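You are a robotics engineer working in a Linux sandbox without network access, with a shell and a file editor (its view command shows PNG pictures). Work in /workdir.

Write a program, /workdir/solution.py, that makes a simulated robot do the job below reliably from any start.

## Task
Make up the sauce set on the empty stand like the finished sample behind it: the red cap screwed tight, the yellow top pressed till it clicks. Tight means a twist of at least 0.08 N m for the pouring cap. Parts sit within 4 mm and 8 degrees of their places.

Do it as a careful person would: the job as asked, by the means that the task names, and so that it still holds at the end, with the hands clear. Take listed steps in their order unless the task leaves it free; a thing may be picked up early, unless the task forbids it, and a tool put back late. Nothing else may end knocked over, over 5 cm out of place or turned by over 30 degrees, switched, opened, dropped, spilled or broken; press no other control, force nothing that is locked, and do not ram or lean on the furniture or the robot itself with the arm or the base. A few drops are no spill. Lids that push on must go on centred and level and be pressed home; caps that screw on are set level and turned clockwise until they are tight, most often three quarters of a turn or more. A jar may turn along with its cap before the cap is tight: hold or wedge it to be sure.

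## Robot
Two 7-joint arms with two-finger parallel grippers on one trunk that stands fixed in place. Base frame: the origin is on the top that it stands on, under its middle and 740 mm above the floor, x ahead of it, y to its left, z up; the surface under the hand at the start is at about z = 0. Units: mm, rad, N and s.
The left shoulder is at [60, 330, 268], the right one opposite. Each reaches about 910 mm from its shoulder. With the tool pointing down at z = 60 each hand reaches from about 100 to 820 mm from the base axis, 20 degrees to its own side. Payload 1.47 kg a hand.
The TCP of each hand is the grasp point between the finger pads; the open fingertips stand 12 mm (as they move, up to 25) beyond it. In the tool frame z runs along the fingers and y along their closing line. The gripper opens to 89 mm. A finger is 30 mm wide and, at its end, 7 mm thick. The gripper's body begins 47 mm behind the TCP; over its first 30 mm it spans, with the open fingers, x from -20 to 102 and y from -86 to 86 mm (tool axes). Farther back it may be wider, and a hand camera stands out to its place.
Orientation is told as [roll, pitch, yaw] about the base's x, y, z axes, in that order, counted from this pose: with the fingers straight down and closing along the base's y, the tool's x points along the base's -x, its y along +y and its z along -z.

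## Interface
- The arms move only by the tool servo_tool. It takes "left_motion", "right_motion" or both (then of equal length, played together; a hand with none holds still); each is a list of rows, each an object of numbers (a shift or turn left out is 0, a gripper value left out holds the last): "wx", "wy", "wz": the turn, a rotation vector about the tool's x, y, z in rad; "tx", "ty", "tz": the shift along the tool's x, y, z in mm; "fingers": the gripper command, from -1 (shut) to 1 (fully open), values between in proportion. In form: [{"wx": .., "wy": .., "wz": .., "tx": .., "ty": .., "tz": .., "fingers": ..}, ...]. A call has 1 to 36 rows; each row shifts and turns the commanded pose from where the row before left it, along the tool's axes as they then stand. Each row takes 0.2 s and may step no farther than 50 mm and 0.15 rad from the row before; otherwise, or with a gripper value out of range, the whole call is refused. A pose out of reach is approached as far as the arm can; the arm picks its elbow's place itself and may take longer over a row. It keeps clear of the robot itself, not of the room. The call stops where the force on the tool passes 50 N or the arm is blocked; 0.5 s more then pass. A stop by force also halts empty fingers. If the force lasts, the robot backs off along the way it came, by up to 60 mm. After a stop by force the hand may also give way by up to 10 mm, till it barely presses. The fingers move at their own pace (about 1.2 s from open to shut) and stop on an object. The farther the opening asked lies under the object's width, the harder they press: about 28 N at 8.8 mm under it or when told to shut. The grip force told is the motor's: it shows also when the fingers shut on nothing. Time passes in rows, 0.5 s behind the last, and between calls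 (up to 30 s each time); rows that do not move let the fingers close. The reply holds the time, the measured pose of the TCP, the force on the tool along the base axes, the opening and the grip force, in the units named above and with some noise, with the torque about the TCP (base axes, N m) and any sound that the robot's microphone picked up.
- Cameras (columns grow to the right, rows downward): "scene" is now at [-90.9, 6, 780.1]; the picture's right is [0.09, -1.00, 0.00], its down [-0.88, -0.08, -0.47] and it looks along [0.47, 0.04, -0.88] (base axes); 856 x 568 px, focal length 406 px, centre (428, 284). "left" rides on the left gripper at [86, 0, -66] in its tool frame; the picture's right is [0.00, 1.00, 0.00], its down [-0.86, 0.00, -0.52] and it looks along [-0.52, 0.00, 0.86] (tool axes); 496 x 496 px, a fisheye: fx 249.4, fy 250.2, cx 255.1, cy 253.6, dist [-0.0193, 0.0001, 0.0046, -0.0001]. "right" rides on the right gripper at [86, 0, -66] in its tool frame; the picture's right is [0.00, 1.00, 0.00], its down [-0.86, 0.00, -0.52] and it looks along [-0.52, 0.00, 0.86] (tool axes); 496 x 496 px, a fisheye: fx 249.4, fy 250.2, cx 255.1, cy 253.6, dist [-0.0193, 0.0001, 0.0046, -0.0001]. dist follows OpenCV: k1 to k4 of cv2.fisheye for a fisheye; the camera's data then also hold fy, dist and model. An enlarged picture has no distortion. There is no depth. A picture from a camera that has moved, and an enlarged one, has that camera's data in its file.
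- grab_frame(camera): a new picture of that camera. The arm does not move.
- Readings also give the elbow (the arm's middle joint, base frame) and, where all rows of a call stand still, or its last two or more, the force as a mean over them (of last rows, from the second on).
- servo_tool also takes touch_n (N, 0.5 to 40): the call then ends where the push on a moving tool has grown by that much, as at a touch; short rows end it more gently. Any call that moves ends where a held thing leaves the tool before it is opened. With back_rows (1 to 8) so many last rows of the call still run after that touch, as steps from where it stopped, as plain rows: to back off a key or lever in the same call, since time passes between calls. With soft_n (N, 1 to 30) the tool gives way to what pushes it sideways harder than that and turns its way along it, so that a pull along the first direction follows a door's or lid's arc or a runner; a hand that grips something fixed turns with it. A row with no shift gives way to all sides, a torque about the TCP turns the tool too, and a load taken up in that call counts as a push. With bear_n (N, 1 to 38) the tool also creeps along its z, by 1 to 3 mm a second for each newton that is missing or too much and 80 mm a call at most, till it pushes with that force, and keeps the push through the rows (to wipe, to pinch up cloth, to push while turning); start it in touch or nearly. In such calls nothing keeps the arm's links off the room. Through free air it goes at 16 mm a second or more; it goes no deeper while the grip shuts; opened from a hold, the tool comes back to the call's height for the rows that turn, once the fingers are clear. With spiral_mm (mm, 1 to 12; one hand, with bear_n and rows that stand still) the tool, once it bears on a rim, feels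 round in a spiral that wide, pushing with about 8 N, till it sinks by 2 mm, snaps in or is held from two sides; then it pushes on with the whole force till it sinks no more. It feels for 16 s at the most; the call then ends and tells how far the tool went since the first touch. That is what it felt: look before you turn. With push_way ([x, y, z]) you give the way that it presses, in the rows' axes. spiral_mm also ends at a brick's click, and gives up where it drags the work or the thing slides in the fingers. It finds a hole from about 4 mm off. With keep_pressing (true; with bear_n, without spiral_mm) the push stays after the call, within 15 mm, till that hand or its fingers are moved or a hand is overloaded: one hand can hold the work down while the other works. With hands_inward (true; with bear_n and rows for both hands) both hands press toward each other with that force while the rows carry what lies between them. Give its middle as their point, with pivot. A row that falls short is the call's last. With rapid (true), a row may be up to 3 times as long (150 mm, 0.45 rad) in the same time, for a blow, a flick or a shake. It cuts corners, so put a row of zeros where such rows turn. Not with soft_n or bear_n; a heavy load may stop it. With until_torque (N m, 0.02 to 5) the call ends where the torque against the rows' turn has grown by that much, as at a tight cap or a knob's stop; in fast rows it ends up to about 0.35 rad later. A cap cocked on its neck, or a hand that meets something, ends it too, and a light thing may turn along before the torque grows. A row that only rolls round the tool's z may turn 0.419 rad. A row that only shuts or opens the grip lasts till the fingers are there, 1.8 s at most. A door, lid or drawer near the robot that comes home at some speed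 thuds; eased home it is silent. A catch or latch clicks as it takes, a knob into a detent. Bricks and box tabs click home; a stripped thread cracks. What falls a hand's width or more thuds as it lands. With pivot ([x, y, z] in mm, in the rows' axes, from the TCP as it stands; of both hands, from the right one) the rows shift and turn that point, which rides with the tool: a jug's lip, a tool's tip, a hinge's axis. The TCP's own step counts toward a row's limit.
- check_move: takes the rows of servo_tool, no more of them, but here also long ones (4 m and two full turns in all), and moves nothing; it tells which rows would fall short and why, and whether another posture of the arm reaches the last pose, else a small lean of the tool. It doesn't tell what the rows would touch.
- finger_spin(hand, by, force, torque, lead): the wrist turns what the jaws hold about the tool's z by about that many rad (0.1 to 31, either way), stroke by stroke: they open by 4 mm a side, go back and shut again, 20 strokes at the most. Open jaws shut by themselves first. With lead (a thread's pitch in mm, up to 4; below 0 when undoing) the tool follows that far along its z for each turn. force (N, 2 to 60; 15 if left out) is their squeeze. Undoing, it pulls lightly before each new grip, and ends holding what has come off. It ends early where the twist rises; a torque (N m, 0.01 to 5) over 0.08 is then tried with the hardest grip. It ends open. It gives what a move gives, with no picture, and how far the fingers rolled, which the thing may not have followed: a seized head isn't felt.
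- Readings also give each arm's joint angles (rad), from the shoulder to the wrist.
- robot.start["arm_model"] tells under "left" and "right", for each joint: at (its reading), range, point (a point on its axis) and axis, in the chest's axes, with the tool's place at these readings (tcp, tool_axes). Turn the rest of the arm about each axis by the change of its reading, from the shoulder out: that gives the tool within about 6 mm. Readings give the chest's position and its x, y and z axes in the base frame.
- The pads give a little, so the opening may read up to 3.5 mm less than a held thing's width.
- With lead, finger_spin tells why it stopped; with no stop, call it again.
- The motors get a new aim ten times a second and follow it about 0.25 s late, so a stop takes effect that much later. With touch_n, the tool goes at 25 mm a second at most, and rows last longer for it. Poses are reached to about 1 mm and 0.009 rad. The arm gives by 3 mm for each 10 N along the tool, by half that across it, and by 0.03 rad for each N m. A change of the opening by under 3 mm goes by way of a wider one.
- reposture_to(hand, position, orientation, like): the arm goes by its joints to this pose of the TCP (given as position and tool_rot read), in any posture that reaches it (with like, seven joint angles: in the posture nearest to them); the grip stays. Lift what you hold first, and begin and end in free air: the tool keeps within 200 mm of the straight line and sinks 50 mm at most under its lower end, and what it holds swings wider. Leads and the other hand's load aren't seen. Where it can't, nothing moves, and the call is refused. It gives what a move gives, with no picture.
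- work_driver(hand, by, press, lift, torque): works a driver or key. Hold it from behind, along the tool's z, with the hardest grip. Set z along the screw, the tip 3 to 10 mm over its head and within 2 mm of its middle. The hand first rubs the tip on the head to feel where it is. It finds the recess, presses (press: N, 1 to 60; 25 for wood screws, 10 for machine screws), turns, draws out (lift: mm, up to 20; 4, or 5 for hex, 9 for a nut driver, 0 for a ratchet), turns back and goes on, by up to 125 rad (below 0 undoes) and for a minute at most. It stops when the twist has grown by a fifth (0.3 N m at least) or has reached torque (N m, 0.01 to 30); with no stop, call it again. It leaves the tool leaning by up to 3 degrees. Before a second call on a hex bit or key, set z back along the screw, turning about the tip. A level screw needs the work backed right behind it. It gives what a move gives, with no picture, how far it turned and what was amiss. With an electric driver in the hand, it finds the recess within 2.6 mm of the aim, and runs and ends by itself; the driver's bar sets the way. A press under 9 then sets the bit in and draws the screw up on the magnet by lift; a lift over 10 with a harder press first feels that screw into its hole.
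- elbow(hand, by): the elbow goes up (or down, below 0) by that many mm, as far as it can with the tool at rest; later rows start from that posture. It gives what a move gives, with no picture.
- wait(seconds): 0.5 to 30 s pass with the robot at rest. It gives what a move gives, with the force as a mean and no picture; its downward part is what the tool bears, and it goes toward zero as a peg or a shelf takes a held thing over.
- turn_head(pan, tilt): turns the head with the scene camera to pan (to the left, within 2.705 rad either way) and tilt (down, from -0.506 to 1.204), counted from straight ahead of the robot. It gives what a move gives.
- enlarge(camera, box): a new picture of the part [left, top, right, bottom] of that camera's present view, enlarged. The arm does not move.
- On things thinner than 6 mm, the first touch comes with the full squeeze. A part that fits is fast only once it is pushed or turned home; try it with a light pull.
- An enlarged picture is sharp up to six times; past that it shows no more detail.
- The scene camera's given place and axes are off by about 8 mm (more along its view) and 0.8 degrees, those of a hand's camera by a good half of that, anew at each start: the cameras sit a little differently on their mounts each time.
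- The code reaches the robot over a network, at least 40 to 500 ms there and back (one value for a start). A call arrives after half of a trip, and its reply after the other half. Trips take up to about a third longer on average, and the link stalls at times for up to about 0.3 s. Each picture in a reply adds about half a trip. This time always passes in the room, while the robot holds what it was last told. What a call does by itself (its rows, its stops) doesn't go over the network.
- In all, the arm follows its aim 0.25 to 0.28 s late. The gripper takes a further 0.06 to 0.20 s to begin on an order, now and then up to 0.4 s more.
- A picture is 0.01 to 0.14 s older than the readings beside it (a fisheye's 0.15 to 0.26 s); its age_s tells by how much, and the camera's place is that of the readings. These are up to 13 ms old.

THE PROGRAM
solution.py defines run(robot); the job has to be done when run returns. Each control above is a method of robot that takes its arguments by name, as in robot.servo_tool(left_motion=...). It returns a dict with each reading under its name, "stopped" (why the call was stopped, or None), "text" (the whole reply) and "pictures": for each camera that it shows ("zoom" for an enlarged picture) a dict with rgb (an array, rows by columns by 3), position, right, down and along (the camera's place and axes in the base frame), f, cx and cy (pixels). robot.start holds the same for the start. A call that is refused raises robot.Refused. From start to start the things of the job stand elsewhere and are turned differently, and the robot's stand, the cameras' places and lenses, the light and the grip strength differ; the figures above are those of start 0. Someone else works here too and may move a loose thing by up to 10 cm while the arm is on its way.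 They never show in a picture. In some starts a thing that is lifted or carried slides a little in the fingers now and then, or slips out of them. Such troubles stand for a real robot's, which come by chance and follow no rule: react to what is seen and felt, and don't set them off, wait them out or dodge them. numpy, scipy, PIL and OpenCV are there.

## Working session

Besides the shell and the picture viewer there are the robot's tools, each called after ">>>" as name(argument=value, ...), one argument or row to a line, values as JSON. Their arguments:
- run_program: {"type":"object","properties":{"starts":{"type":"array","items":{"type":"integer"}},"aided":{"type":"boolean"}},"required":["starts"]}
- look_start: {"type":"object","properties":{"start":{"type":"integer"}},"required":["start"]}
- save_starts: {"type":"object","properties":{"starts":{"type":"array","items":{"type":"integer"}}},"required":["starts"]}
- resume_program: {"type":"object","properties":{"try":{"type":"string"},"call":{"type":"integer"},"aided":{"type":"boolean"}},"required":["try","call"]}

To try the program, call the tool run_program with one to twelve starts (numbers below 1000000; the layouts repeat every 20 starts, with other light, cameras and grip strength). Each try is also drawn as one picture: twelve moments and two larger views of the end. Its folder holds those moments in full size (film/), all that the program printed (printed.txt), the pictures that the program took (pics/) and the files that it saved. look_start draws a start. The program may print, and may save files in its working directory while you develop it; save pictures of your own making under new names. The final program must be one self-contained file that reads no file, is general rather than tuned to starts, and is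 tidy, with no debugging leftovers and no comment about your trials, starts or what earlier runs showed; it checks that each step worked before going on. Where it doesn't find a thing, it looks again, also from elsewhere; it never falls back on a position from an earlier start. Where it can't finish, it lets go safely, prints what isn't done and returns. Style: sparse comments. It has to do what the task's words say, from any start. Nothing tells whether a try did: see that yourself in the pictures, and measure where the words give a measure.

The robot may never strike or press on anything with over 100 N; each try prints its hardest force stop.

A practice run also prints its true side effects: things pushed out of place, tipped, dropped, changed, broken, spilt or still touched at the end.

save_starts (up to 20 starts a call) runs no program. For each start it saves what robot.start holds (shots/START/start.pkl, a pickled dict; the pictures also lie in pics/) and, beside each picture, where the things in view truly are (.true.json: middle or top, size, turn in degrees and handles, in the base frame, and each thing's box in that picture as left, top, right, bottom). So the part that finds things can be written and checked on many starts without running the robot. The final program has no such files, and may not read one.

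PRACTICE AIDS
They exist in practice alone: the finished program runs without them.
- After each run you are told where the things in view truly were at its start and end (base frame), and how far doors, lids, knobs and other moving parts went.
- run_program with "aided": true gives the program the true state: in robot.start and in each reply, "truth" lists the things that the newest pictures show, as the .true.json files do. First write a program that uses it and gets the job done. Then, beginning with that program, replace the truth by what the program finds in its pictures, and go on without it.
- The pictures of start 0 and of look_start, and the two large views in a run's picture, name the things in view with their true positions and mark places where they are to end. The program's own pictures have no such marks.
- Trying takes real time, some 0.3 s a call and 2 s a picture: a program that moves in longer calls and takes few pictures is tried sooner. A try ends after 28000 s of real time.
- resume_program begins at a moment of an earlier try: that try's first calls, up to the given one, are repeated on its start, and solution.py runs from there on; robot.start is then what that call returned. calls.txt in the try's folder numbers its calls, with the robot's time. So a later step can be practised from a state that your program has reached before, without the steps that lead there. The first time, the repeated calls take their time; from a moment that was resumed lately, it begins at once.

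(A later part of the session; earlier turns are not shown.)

View /workdir/dev/all0.png

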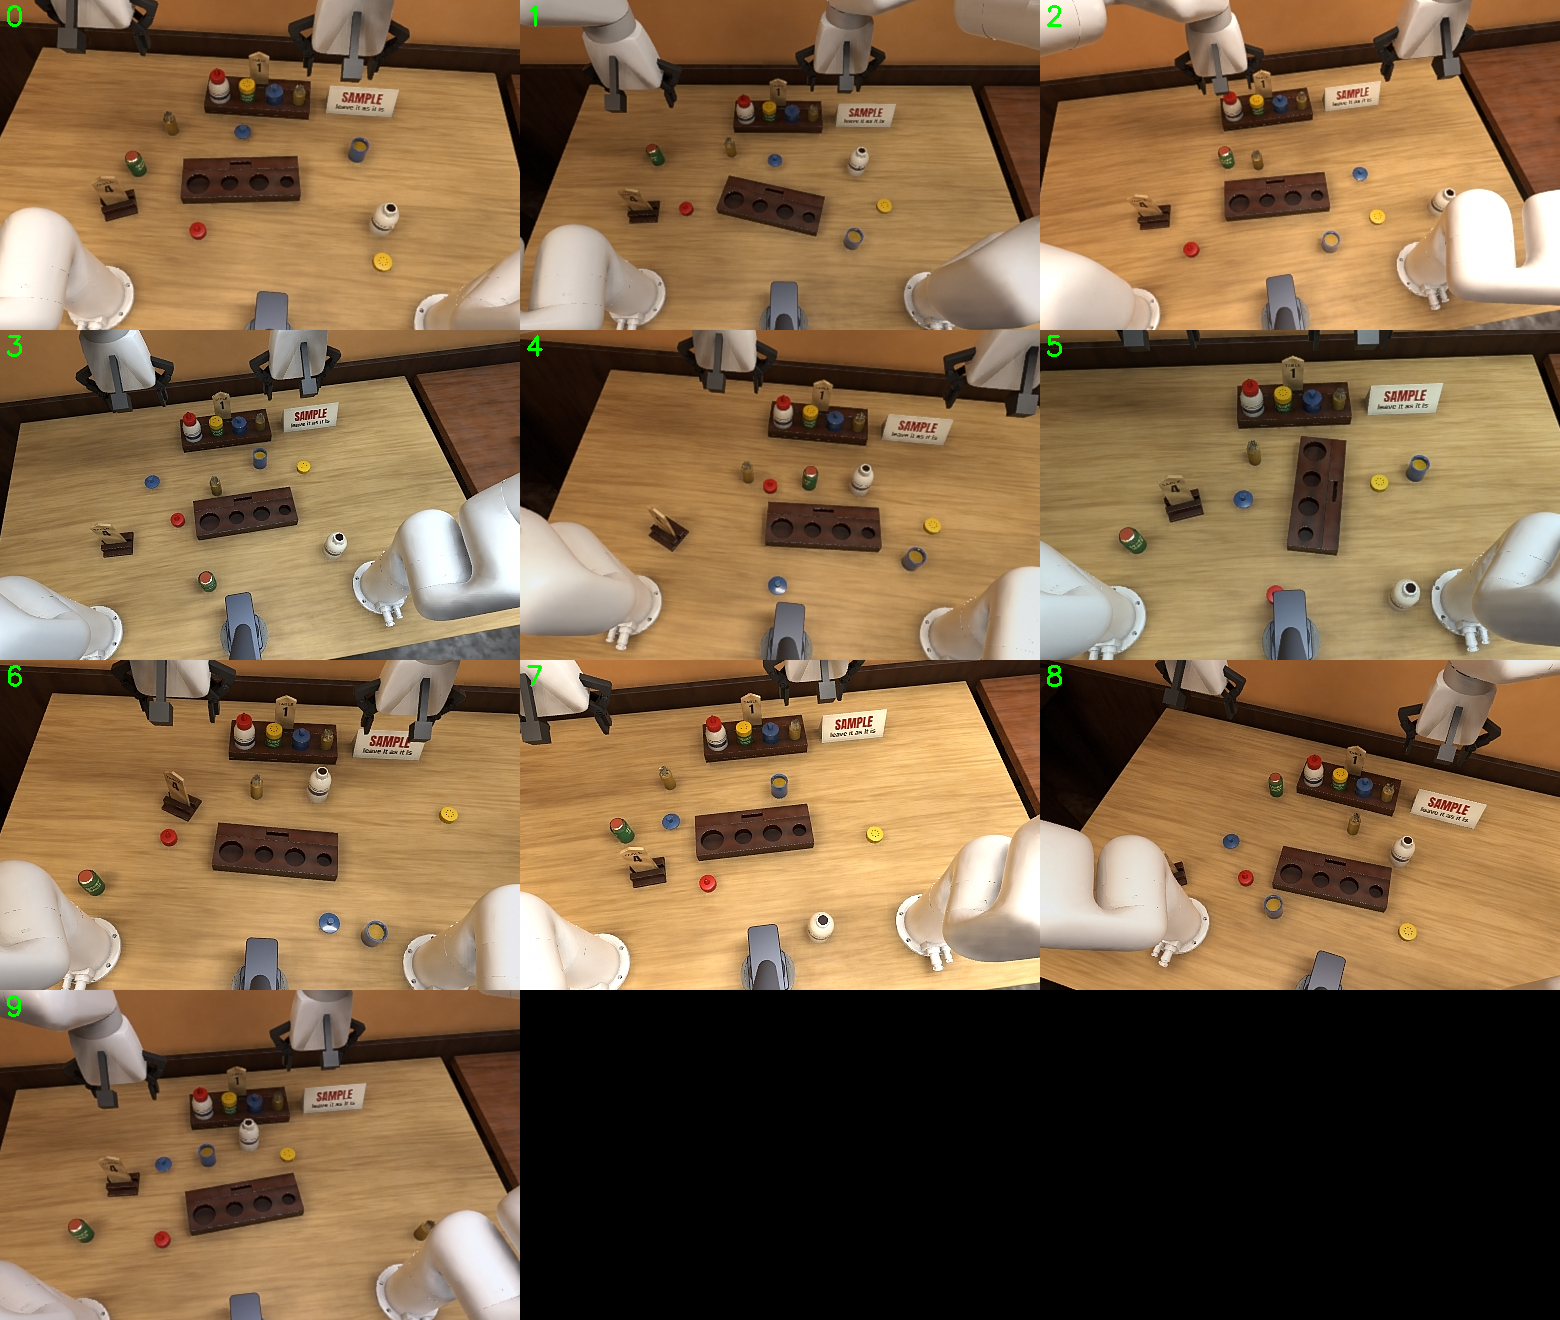

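View /workdir/dev/all1.png

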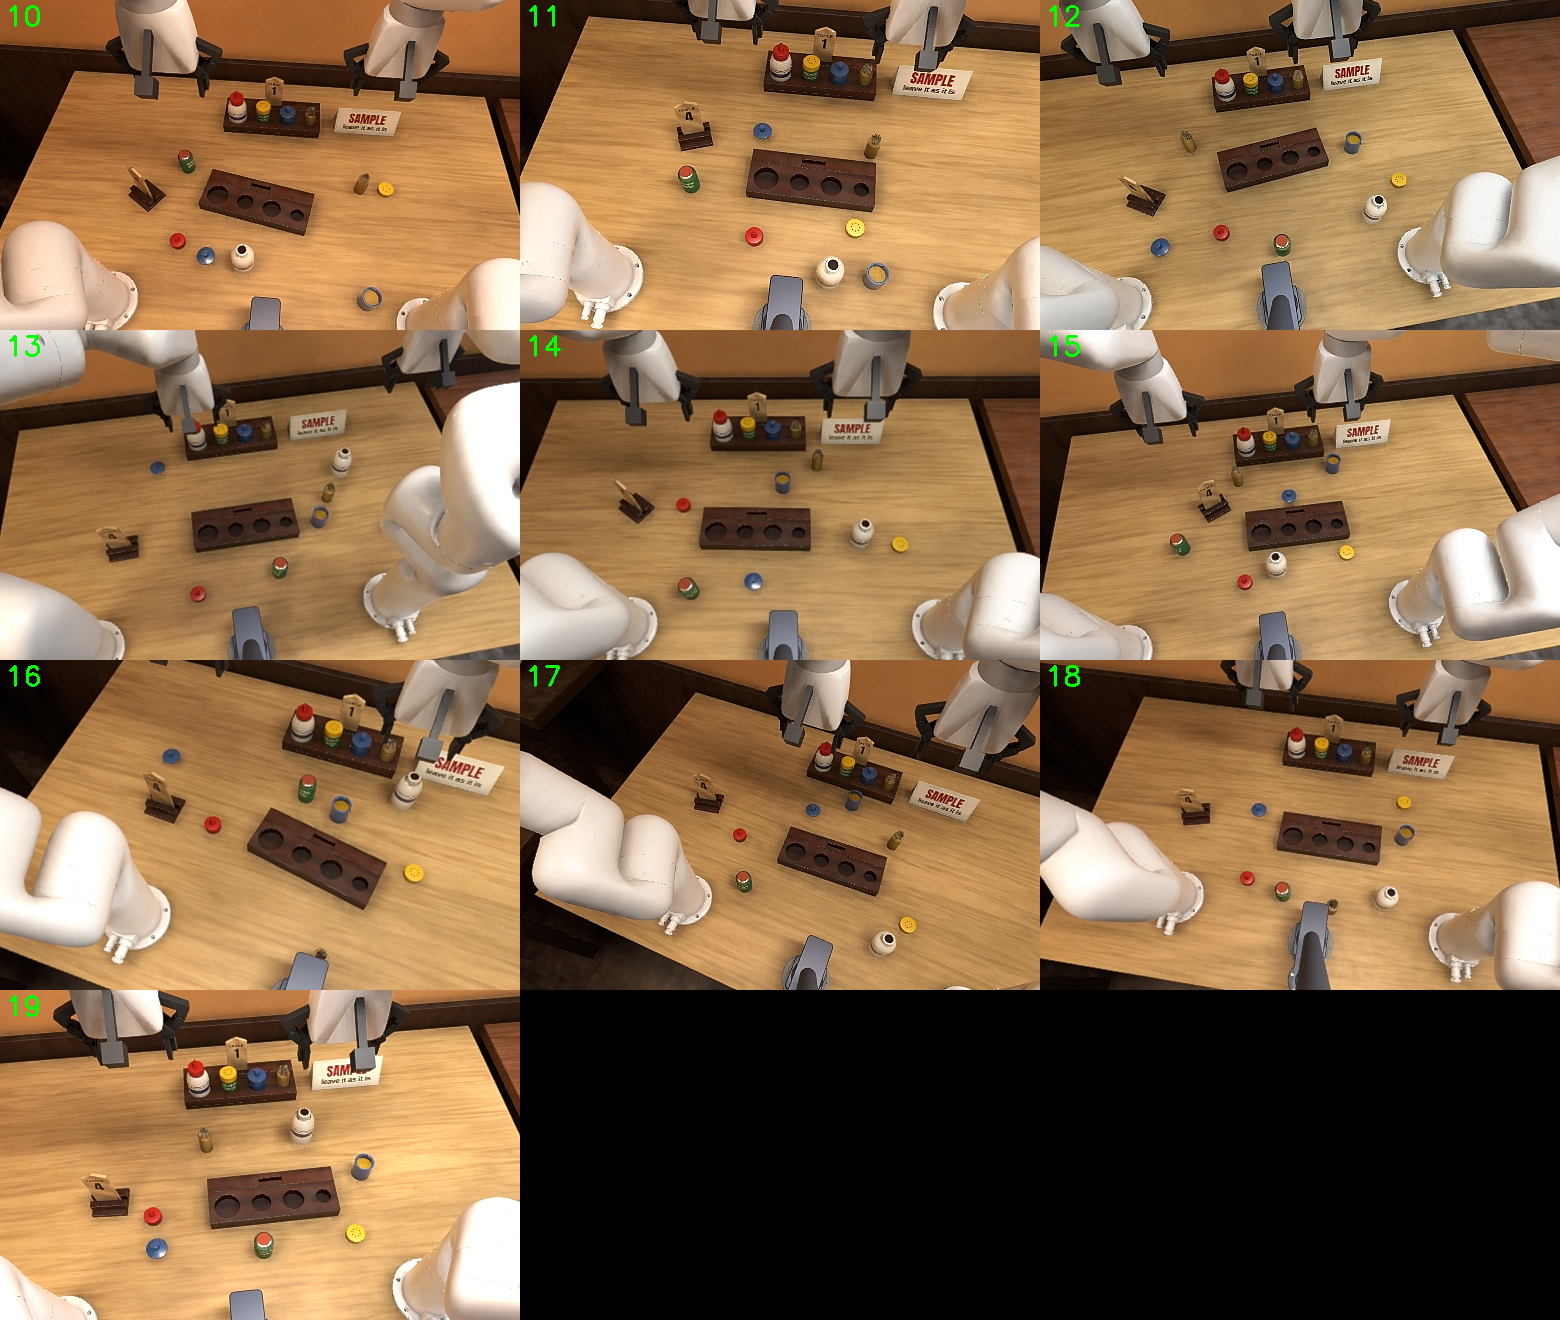

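```bash
cd /workdir; sed -n '150,300p' layouts.txt | sed 's/\.0//g' | awk '{ if ($1=="---") printf "\n%s\n", $0; else print }' | sed -E 's/\] \[[0-9, ]+\] (-?[0-9]+) 0 .*/] \1/' | tr '\n' ';' | sed 's/;;/\n/g; s/;  */; /g'
```

```text
;--- 11 [441, 140.6, 257.9] [432.9, -163.8, 246.3] [094, 1.134] [-95.2   6.2 776.6] 416.4 [0.1, 0.1, 268.1]; mustard pot [112, -160, 23] -102; mustard pot lid [415, 86, 14] -32; pouring cap [169, 71, 17] 20; sample pouring cap [564, 62, 101] -90; sauce bottle [106, -75, 44] -164; sauce stand [302, -30, 15] -91; shaker top [208, -123, 7] -3; sign holder [388, 232, 12] -71; spice tin [269, 216, 31] 174; table number sign [388, 232, 66] -71; toothpick pot [387, -152, 33] 103
--- 12 [419.1, 196.3, 287.1] [366.8, -137, 330.8] [-0.173, 1.138] [-96.2 -11.1 776.3] 354.5 [0.1, -0.1, 268.2]; mustard pot [361, -234, 23] 129; mustard pot lid [176, 248, 14] -175; pouring cap [186, 111, 17] -92; sample pouring cap [564, 62, 101] -90; sauce bottle [175, -237, 44] -13; sauce stand [354, -31, 15] -83; shaker top [248, -323, 7] -138; sign holder [300, 280, 12] -121; spice tin [129, -20, 31] -102; table number sign [300, 280, 66] -121; toothpick pot [430, 170, 33] 63
--- 13 [459.8, 51.8, 224.4] [464.7, -427.8, 253.2] [-0.168, 194] [-87.8 -12.3 769.6] 351.7 [0.1, -0.1, 268.1]; mustard pot [285, -216, 23] 40; mustard pot lid [517, 180, 14] 55; pouring cap [145, 101, 17] 85; sample pouring cap [564, 62, 101] -90; sample table number sign [614, -30, 68] -90; sauce bottle [428, -308, 44] 40; sauce stand [300, -30, 15] -90; shaker top [238, -384, 7] 175; spice tin [170, -93, 31] -55; table number sign [290, 272, 66] -89; toothpick pot [348, -254, 33] -13
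--- 14 [402.4, 229.1, 276.8] [370.7, -126.1, 318] [003, 194] [-9.170e+01  300e-01  7.792e+02] 358.3 [-0.2, -0.1, 268.1]; mustard pot [412, 3, 23] -170; mustard pot lid [161, 68, 14] 148; pouring cap [356, 249, 17] 52; sample pouring cap [564, 162, 101] -90; sample table number sign [614, 70, 68] -90; sauce bottle [265, -176, 44] -22; sauce stand [289, 65, 15] -91; shaker top [251, -269, 7] 4; sign holder [351, 367, 12] -127; spice tin [137, 204, 31] -148; table number sign [351, 367, 66] -127; toothpick pot [477, -85, 33] -161
--- 15 [436, 155.2, 262.7] [423.1, -187.3, 278.2] [-0.15, 175] [-91.  -10.5 780.5] 340 [-0, -0, 268]; mustard pot [482, -223, 23] -166; mustard pot lid [405, -86, 14] -3; pouring cap [180, 55, 17] 13; sample pouring cap [564, 12, 101] -90; sauce bottle [200, -24, 44] 158; sauce stand [308, -91, 15] -91; shaker top [216, -201, 7] 94; sign holder [400, 117, 12] -65; spice tin [293, 200, 31] 145; table number sign [400, 117, 66] -65; toothpick pot [475, 47, 33] 82
--- 16 [421.6, 324.9, 296.7] [388.2, -52.3, 281.7] [0.339, 1.115] [-97.1  22.2 777.8] 427.6 [-0, -0.1, 268.1]; mustard pot [400, 29, 23] -8; mustard pot lid [424, 425, 14] -14; pouring cap [288, 269, 17] 98; sample pouring cap [564, 162, 101] -90; sauce bottle [482, -89, 44] 11; sauce stand [286, 48, 15] -100; shaker top [317, -143, 7] -128; sign holder [299, 383, 12] -92; spice tin [424, 108, 31] 154; table number sign [299, 383, 66] -92; toothpick pot [91, -14, 33] -32
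--- 17 [360.8, 152.2, 322.1] [381.7, -87.6, 349.2] [0.414, 1.1] [-97.8  27.3 778.8] 328.6 [0, 0, 267.8]; mustard pot [483, 43, 23] -77; mustard pot lid [421, 137, 14] -61; pouring cap [269, 287, 17] 11; sample pouring cap [564, 162, 101] -90; sample table number sign [614, 70, 68] -90; sauce bottle [133, -128, 44] -73; sauce stand [292, 40, 15] -87; shaker top [207, -178, 7] 169; spice tin [148, 214, 31] -176; table number sign [334, 415, 66] -79; toothpick pot [402, -93, 33] -92
--- 18 [435.7, 156.1, 273.6] [427.8, -176.7, 250.6] [0.166, 1.173] [-98.9  10.2 774. ] 324.8 [-0.1, -0.1, 268.2]; mustard pot [300, -198, 23] 54; mustard pot lid [324, 184, 14] -161; pouring cap [130, 173, 17] -63; sample card [530, -230, 35] -90; sample pouring cap [514, 112, 101] -90; sauce bottle [125, -157, 44] -87; sauce stand [267, -12, 15] -91; shaker top [406, -199, 7] -102; spice tin [105, 80, 31] 50; table number sign [287, 346, 66] -76; toothpick pot [88, -39, 33] 23
--- 19 [371.9, 122.5, 346] [353.3, -169, 323.8] [-099, 179] [-90.7  -6.9 780.1] 429.4 [-0.1, 0, 268.1]; mustard pot [323, -265, 23] 165; mustard pot lid [197, 163, 14] -17; pouring cap [265, 170, 17] 119; sample pouring cap [564, 62, 101] -90; sauce bottle [430, -154, 44] 149; sauce stand [279, -71, 15] -89; shaker top [186, -224, 7] -108; sign holder [307, 257, 12] -93; spice tin [174, -42, 31] -160; table number sign [307, 257, 66] -93; toothpick pot [421, 56, 33] 47;
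```

```bash
cd /workdir; cat > solution.py <<'EOF'
import numpy as np, pickle
from scipy.spatial.transform import Rotation as Ro
R0=np.diag([-1.,1,-1])
def rot(rpy): return Ro.from_euler('xyz',rpy).as_matrix()@R0
def run(robot):
    st={'r':robot.start}
    def move(h,p,R,f=None):
        r=st['r']; p0=np.array(r[h+'_position']); Ra=rot(r[h+'_tool_rot'])
        w=Ro.from_matrix(Ra.T@R).as_rotvec(); d=np.array(p,float)-p0
        n=int(max(np.linalg.norm(d)/40,np.linalg.norm(w)/0.14))+1
        rows=[];Rc=Ra
        for i in range(n):
            t=Rc.T@d/n; rows.append(dict(tx=t[0],ty=t[1],tz=t[2],wx=w[0]/n,wy=w[1]/n,wz=w[2]/n)); Rc=Rc@Ro.from_rotvec(w/n).as_matrix()
        st['r']=robot.servo_tool(**{h+'_motion':rows}); print(st['r']['text']); print(list(st['r'].keys()), list(st['r'].get('pictures',{}).keys()))
    for t in robot.start['truth']: print(t)
    for box in ([365,135,505,228],[340,230,490,330],[245,235,350,320],[510,280,600,370],[500,200,570,260],[320,190,440,240]):
        r=robot.enlarge(camera='scene',box=box); print(r['text']); print({k:(v.shape if k=='rgb' else v) for k,v in r['pictures']['zoom'].items()})
    move('right',[330,-150,200],rot([0,0,0]))
    r=robot.grab_frame(camera='right'); print(r['text'])
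    r=robot.enlarge(camera='right',box=[100,50,400,350]); print({k:(v.shape if k=='rgb' else v) for k,v in r['pictures']['zoom'].items()})
    move('left',[420,60,190],rot([0,-0.4,0]))
    r=robot.grab_frame(camera='left')
    r=robot.enlarge(camera='left',box=[120,120,400,400])
    r=robot.enlarge(camera='left',box=[250,200,380,330])
    r=robot.enlarge(camera='left',box=[150,200,280,330])
    move('left',[330,330,220],rot([0,0,0]))
    r=robot.grab_frame(camera='left')
    r=robot.enlarge(camera='left',box=[150,30,380,260])
    print(robot.check_move(left_motion=[dict(tx=300,ty=-300,tz=180)])['text'])
    print(robot.check_move(left_motion=[dict(tx=300,ty=-300,tz=180)]))
EOF
```

```text
(no output)
```

>>> run_program(
  starts=[0],
  aided=true,
)

```text
start 0: the program ran to its end; ended at 14 s after 19 calls; force stops 0; side effects: none; picture: runs/003_start0/film.png
truly, at the start (base frame, mm): sauce stand middle [340.0, 87.0, 15.0], turned -84.0 degrees; sauce bottle middle [260.0, -216.0, 44.0], turned 34.0 degrees; spice tin middle [353.0, 323.0, 31.0], turned 80.0 degrees; mustard pot middle [434.0, -171.0, 23.0], turned -32.0 degrees; toothpick pot middle [469.0, 266.0, 33.0], turned -18.0 degrees; table number sign middle [261.0, 344.0, 66.0], turned -68.0 degrees; mustard pot lid middle [476.0, 98.0, 14.0], turned -76.0 degrees; pouring cap middle [213.0, 164.0, 17.0], turned -40.0 degrees; shaker top middle [178.0, -215.0, 7.0], turned 169.0 degrees; sample mustard pot lid middle [564.0, 30.0, 63.0], turned -90.0 degrees; sample toothpick pot middle [564.0, -30.0, 43.0], turned -90.0 degrees; sample pouring cap middle [564.0, 162.0, 101.0], turned -90.0 degrees; sample shaker top middle [564.0, 94.0, 69.0], turned 0.0 degrees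; sample mustard pot middle [564.0, 30.0, 33.0], turned -90.0 degrees; sign holder middle [261.0, 344.0, 12.0], turned -68.0 degrees; sample card middle [580.0, -180.0, 35.0], turned -90.0 degrees
truly, at the end (base frame, mm): sauce stand middle [340.0, 87.0, 15.0], turned -84.0 degrees; sauce bottle middle [260.0, -216.0, 44.0], turned 34.0 degrees; spice tin middle [353.0, 323.0, 31.0], turned 80.0 degrees; mustard pot middle [434.0, -171.0, 23.0], turned -32.0 degrees; toothpick pot middle [469.0, 266.0, 33.0], turned -18.0 degrees; table number sign middle [261.0, 344.0, 66.0], turned -68.0 degrees; mustard pot lid middle [476.0, 98.0, 14.0], turned -76.0 degrees; pouring cap middle [213.0, 164.0, 17.0], turned -40.0 degrees; shaker top middle [178.0, -215.0, 7.0], turned 169.0 degrees; sign holder middle [261.0, 344.0, 12.0], turned -68.0 degrees; sample card middle [580.0, -180.0, 35.0], turned -90.0 degrees; sample toothpick pot middle [564.0, -30.0, 43.0], turned -90.0 degrees; sample pouring cap middle [564.0, 162.0, 101.0], turned -90.0 degrees; sample mustard pot lid middle [564.0, 30.0, 63.0], turned -90.0 degrees; sample sauce bottle middle [564.0, 162.0, 54.0], turned -90.0 degrees; sample mustard pot middle [564.0, 30.0, 33.0], turned -90.0 degrees
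rad; no clear posture reaches the last pose from here)", 'left hand would fall short': "row 1 (row 1: the arm would meet the robot's body; short by 58.0 mm and 0.0 rad; no clear posture reaches the last pose from here)", 'truth': [{'name': 'sauce stand', 'centre': [340.0, 87.0, 15.0], 'size': [256.0, 100.0, 30.0], 'yaw': -84.0, 'tilt': 0, 'foot_top_z': [0.0, 30.0]}, {'name': 'sauce bottle', 'centre': [260.0, -216.0, 44.0], 'size': [48.0, 48.0, 87.0], 'yaw': 34.0, 'tilt': 0, 'foot_top_z': [0.0, 87.0]}, {'name': 'spice tin', 'centre': [353.0, 323.0, 31.0], 'size': [36.0, 36.0, 61.0], 'yaw': 80.0, 'tilt': 0, 'foot_top_z': [0.0, 61.0]}, {'name': 'mustard pot', 'centre': [434.0, -171.0, 23.0], 'size': [40.0, 40.0, 46.0], 'yaw': -32.0, 'tilt': 0, 'foot_top_z': [0.0, 46.0]}, {'name': 'toothpick pot', 'centre': [469.0, 266.0, 33.0], 'size': [28.0, 28.0, 65.0], 'yaw': -18.0, 'tilt': 0, 'foot_top_z': [0.0, 65.0]}, {'name': 'table number sign', 'centre': [261.0, 344.0, 66.0], 'size': [46.0, 6.0, 116.0], 'yaw': -68.0, 'tilt': 0, 'foot_top_z': [8.0, 124.0]}, {'name': 'mustard pot lid', 'centre': [476.0, 98.0, 14.0], 'size': [41.0, 41.0, 27.0], 'yaw': -76.0, 'tilt': 0, 'foot_top_z': [0.0, 27.0]}, {'name': 'pouring cap', 'centre': [213.0, 164.0, 17.0], 'size': [34.0, 34.0, 34.0], 'yaw': -40.0, 'tilt': 0, 'foot_top_z': [0.0, 34.0]}, {'name': 'shaker top', 'centre': [178.0, -215.0, 7.0], 'size': [37.0, 37.0, 14.0], 'yaw': 169.0, 'tilt': 0, 'foot_top_z': [0.0, 14.0]}, {'name': 'sign holder', 'centre': [261.0, 344.0, 12.0], 'size': [70.0, 60.0, 24.0], 'yaw': -68.0, 'tilt': 0, 'foot_top_z': [0.0, 24.0]}, {'name': 'sample card', 'centre': [580.0, -180.0, 35.0], 'size': [160.0, 50.0, 70.0], 'yaw': -90.0, 'tilt': 0, 'foot_top_z': [0.0, 70.0]}, {'name': 'sample toothpick pot', 'centre': [564.0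, -30.0, 43.0], 'size': [28.0, 28.0, 65.0], 'yaw': -90.0, 'tilt': 0, 'foot_top_z': [10.0, 75.0]}, {'name': 'sample pouring cap', 'centre': [564.0, 162.0, 101.0], 'size': [34.0, 34.0, 34.0], 'yaw': -90.0, 'tilt': 0, 'foot_top_z': [84.0, 118.0]}, {'name': 'sample mustard pot lid', 'centre': [564.0, 30.0, 63.0], 'size': [41.0, 41.0, 27.0], 'yaw': -90.0, 'tilt': 0, 'foot_top_z': [49.0, 76.0]}, {'name': 'sample sauce bottle', 'centre': [564.0, 162.0, 54.0], 'size': [48.0, 48.0, 87.0], 'yaw': -90.0, 'tilt': 0, 'foot_top_z': [10.0, 97.0]}, {'name': 'sample mustard pot', 'centre': [564.0, 30.0, 33.0], 'size': [40.0, 40.0, 46.0], 'yaw': -90.0, 'tilt': 0, 'foot_top_z': [10.0, 56.0]}], 'pictures': {}}
```

```bash
cd /workdir; ls runs/003_start0 runs/003_start0/pics; cat runs/003_start0/calls.txt | cut -c1-200; sed -n 17,75p runs/003_start0/printed.txt | cut -c1-600
```

```text
runs/003_start0:
calls.txt
film
film.png
pics
printed.txt
solution.py

runs/003_start0/pics:
000_left.json
000_left.png
000_right.json
000_right.png
000_scene.json
000_scene.png
001_zoom.json
001_zoom.png
002_zoom.json
002_zoom.png
003_zoom.json
003_zoom.png
004_zoom.json
004_zoom.png
005_zoom.json
005_zoom.png
006_zoom.json
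006_zoom.png
008_right.json
008_right.png
009_zoom.json
009_zoom.png
012_left.json
012_left.png
013_zoom.json
013_zoom.png
014_zoom.json
014_zoom.png
015_zoom.json
015_zoom.png
018_left.json
018_left.png
019_zoom.json
019_zoom.png
1 0.2 s enlarge
2 0.6 s enlarge
3 1.1 s enlarge
4 1.6 s enlarge
5 2.0 s enlarge
6 2.5 s enlarge
7 4.2 s servo_tool
8 4.6 s grab_frame
9 5.1 s enlarge
10 7.5 s servo_tool
11 7.9 s grab_frame
12 8.4 s enlarge
13 8.9 s enlarge
14 9.3 s enlarge
15 11.9 s servo_tool
16 12.2 s grab_frame
17 12.7 s enlarge
18 13.2 s check_move
19 13.5 s check_move
6.11 times; it has an f, cx and cy of its own
{'position': array([-90.9,   6. , 780.1]), 'right': array([ 0.0864, -0.9963,  0.    ]), 'down': array([-0.879 , -0.0762, -0.4706]), 'along': array([ 0.4689,  0.0407, -0.8823]), 'f': 2478.0, 'cx': 385.2, 'cy': 910.0, 'age_s': 0.048, 'rgb': (568, 856, 3)}
5.68 times; it has an f, cx and cy of its own
{'position': array([-90.9,   6. , 780.1]), 'right': array([ 0.0864, -0.9963,  0.    ]), 'down': array([-0.879 , -0.0762, -0.4706]), 'along': array([ 0.4689,  0.0407, -0.8823]), 'f': 2304.6, 'cx': 501.8, 'cy': 306.7, 'age_s': 0.031, 'rgb': (568, 856, 3)}
6.68 times; it has an f, cx and cy of its own
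{'position': array([-90.9,   6. , 780.1]), 'right': array([ 0.0864, -0.9963,  0.    ]), 'down': array([-0.879 , -0.0762, -0.4706]), 'along': array([ 0.4689,  0.0407, -0.8823]), 'f': 2711.3, 'cx': 1300.0, 'cy': 327.4, 'age_s': 0.034, 'rgb': (568, 856, 3)}
6.31 times; it has an f, cx and cy of its own
{'position': array([-90.9,   6. , 780.1]), 'right': array([ 0.0864, -0.9963,  0.    ]), 'down': array([-0.879 , -0.0762, -0.4706]), 'along': array([ 0.4689,  0.0407, -0.8823]), 'f': 2560.6, 'cx': -373.5, 'cy': 25.2, 'age_s': 0.027, 'rgb': (568, 856, 3)}
9.47 times; it has an f, cx and cy of its own
{'position': array([-90.9,   6. , 780.1]), 'right': array([ 0.0864, -0.9963,  0.    ]), 'down': array([-0.879 , -0.0762, -0.4706]), 'along': array([ 0.4689,  0.0407, -0.8823]), 'f': 3841.0, 'cx': -584.9, 'cy': 795.2, 'age_s': 0.053, 'rgb': (568, 856, 3)}
7.13 times; it has an f, cx and cy of its own
{'position': array([-90.9,   6. , 780.1]), 'right': array([ 0.0864, -0.9963,  0.    ]), 'down': array([-0.879 , -0.0762, -0.4706]), 'along': array([ 0.4689,  0.0407, -0.8823]), 'f': 2894.2, 'cx': 770.4, 'cy': 776.2, 'age_s': 0.036, 'rgb': (568, 856, 3)}
time: 4.2
left_position: [372.6, 274.7, 353.2]
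left_tool_rot: [0.0, 0.0, 0.0]
left_contact_force: [0.2, -0.1, -0.2]
left_torque: [-0.01, -0.02, 0.0]
left_opening: 89.0
left_grip_force: 0.0
left_joint angles: [1.41, -0.892, -0.731, 2.135, -0.555, 1.724, -2.34]
left_elbow: [64.4, 539.1, 481.9]
right_position: [328.5, -149.3, 200.3]
right_tool_rot: [0.002, -0.002, -0.002]
right_contact_force: [-0.2, 1.1, 0.2]
right_torque: [0.01, -0.01, -0.04]
right_opening: 89.1
right_grip_force: 0.1
right_joint angles: [0.712, -0.478, -0.112, 2.574, -0.059, 1.044, -2.498]
right_elbow: [-0.2, -394.5, 550.5]
right joints allow a turn about the tool's z of: [6.283, -1.571]
chest position: [0.1, -0.0, 267.9]
chest axes: [[1.0, 0.0, 0.0], [0.0, 1.0, 0.0], [0.0, 0.0, 1.0]]
head pan, tilt: [0.087, 1.08]
['stopped', 'text', 'time', 'left_position', 'left_tool_rot', 'left_contact_force', 'left_torque', 'left_opening', 'left_grip_force', 'left_joint angles', 'left_elbow', 'right_position', 'right_tool_rot', 'right_contact_force', 'right_torque', 'right_opening', 'right_grip_force', 'right_joint angles', 'right_elbow', "right joints allow a turn about the tool's z of", 'chest position', 'chest axes', 'head pan, tilt', 'truth', 'pictures'] []
taken
{'position': array([ 242.2, -149. ,  266.9]), 'right': array([1.4e-03, 1.0e+00, 1.0e-04]), 'down': array([ 0.8563, -0.0012,  0.5165]), 'along': array([ 5.165e-01, -6.000e-04, -8.563e-01]), 'f': 251.9, 'cx': 260.3, 'cy': 357.7, 'age_s': 0.175, 'rgb': (496, 496, 3)}
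time: 7.5
left_position: [421.0, 57.8, 191.2]
left_tool_rot: [0.001, -0.398, 0.002]
left_contact_force: [1.0, -0.4, 0.2]
left_torque: [0.05, -0.01, 0.01]
left_opening: 89.0
left_grip_force: 0.1
left_joint angles: [1.691, -0.3, -0.923, 2.421, -0.785, 0.757, -1.838]
left_elbow: [106.5, 379.0, 559.1]
right_position: [328.4, -148.9, 200.4]
right_tool_rot: [0.0, 0.0, 0.0]
right_contact_force: [-0.1, 0.1, 0.1]
right_torque: [0.02, -0.01, 0.0]
right_opening: 89.1
right_grip_force: 0.1
right_joint angles: [0.712, -0.476, -0.11, 2.573, -0.059, 1.044, -2.498]
right_elbow: [-0.2, -394.5, 550.5]
left joints allow a turn about the tool's z of: [1.396, -5.061]
chest position: [0.1, -0.1, 267.9]
chest axes: [[1.0, -0.0001, 0.0], [0.0001, 1.0, 0.0], [0.0, 0.0, 1.0]]
head pan, tilt: [0.087, 1.08]
['stopped', 'text', 'time', 'left_position', 'left_tool_rot', 'left_contact_force', 'left_torque', 'left_opening', 'left_grip_force', 'left_joint angles', 'left_elbow', 'right_position', 'right_tool_rot', 'right_contact_force', 'right_torque', 'right_opening', 'right_grip_force', 'right_joint angles', 'right_elbow', "left joints allow a turn about the tool's z of", 'chest position', 'chest axes', 'head pan, tilt', 'truth', 'pictures'] []
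time: 11.9
```

```bash
cd /workdir; cat > dev/mont.py <<'EOF'
import sys,cv2,numpy as np
def mont(files,out,cols=3,w=520):
    ims=[]
    for f in files:
        im=cv2.imread(f) if isinstance(f,str) else f
        im=cv2.resize(im,(w,int(im.shape[0]*w/im.shape[1])),interpolation=cv2.INTER_AREA if im.shape[1]>w else cv2.INTER_CUBIC)
        if isinstance(f,str): cv2.putText(im,f.split('/')[-1][:-4],(3,14),0,0.45,(0,255,0),1)
        ims.append(im)
    rows=[]
    for i in range(0,len(ims),cols):
        r=ims[i:i+cols]; h=max(a.shape[0] for a in r)
        r=[np.pad(a,((0,h-a.shape[0]),(0,0),(0,0))) for a in r]+[np.zeros((h,w,3),np.uint8)]*(cols-len(r))
        rows.append(np.hstack(r))
    cv2.imwrite(out,np.vstack(rows))
if __name__=='__main__':
    mont(sys.argv[4:],sys.argv[1],int(sys.argv[2]),int(sys.argv[3]))
EOF
python3 dev/mont.py dev/m.png 2 780 runs/003_start0/pics/00[1-6]_zoom.png; python3 dev/mont.py dev/m2.png 3 496 runs/003_start0/pics/00[89]*.png runs/003_start0/pics/01*.png
```

```text
(no output)
```

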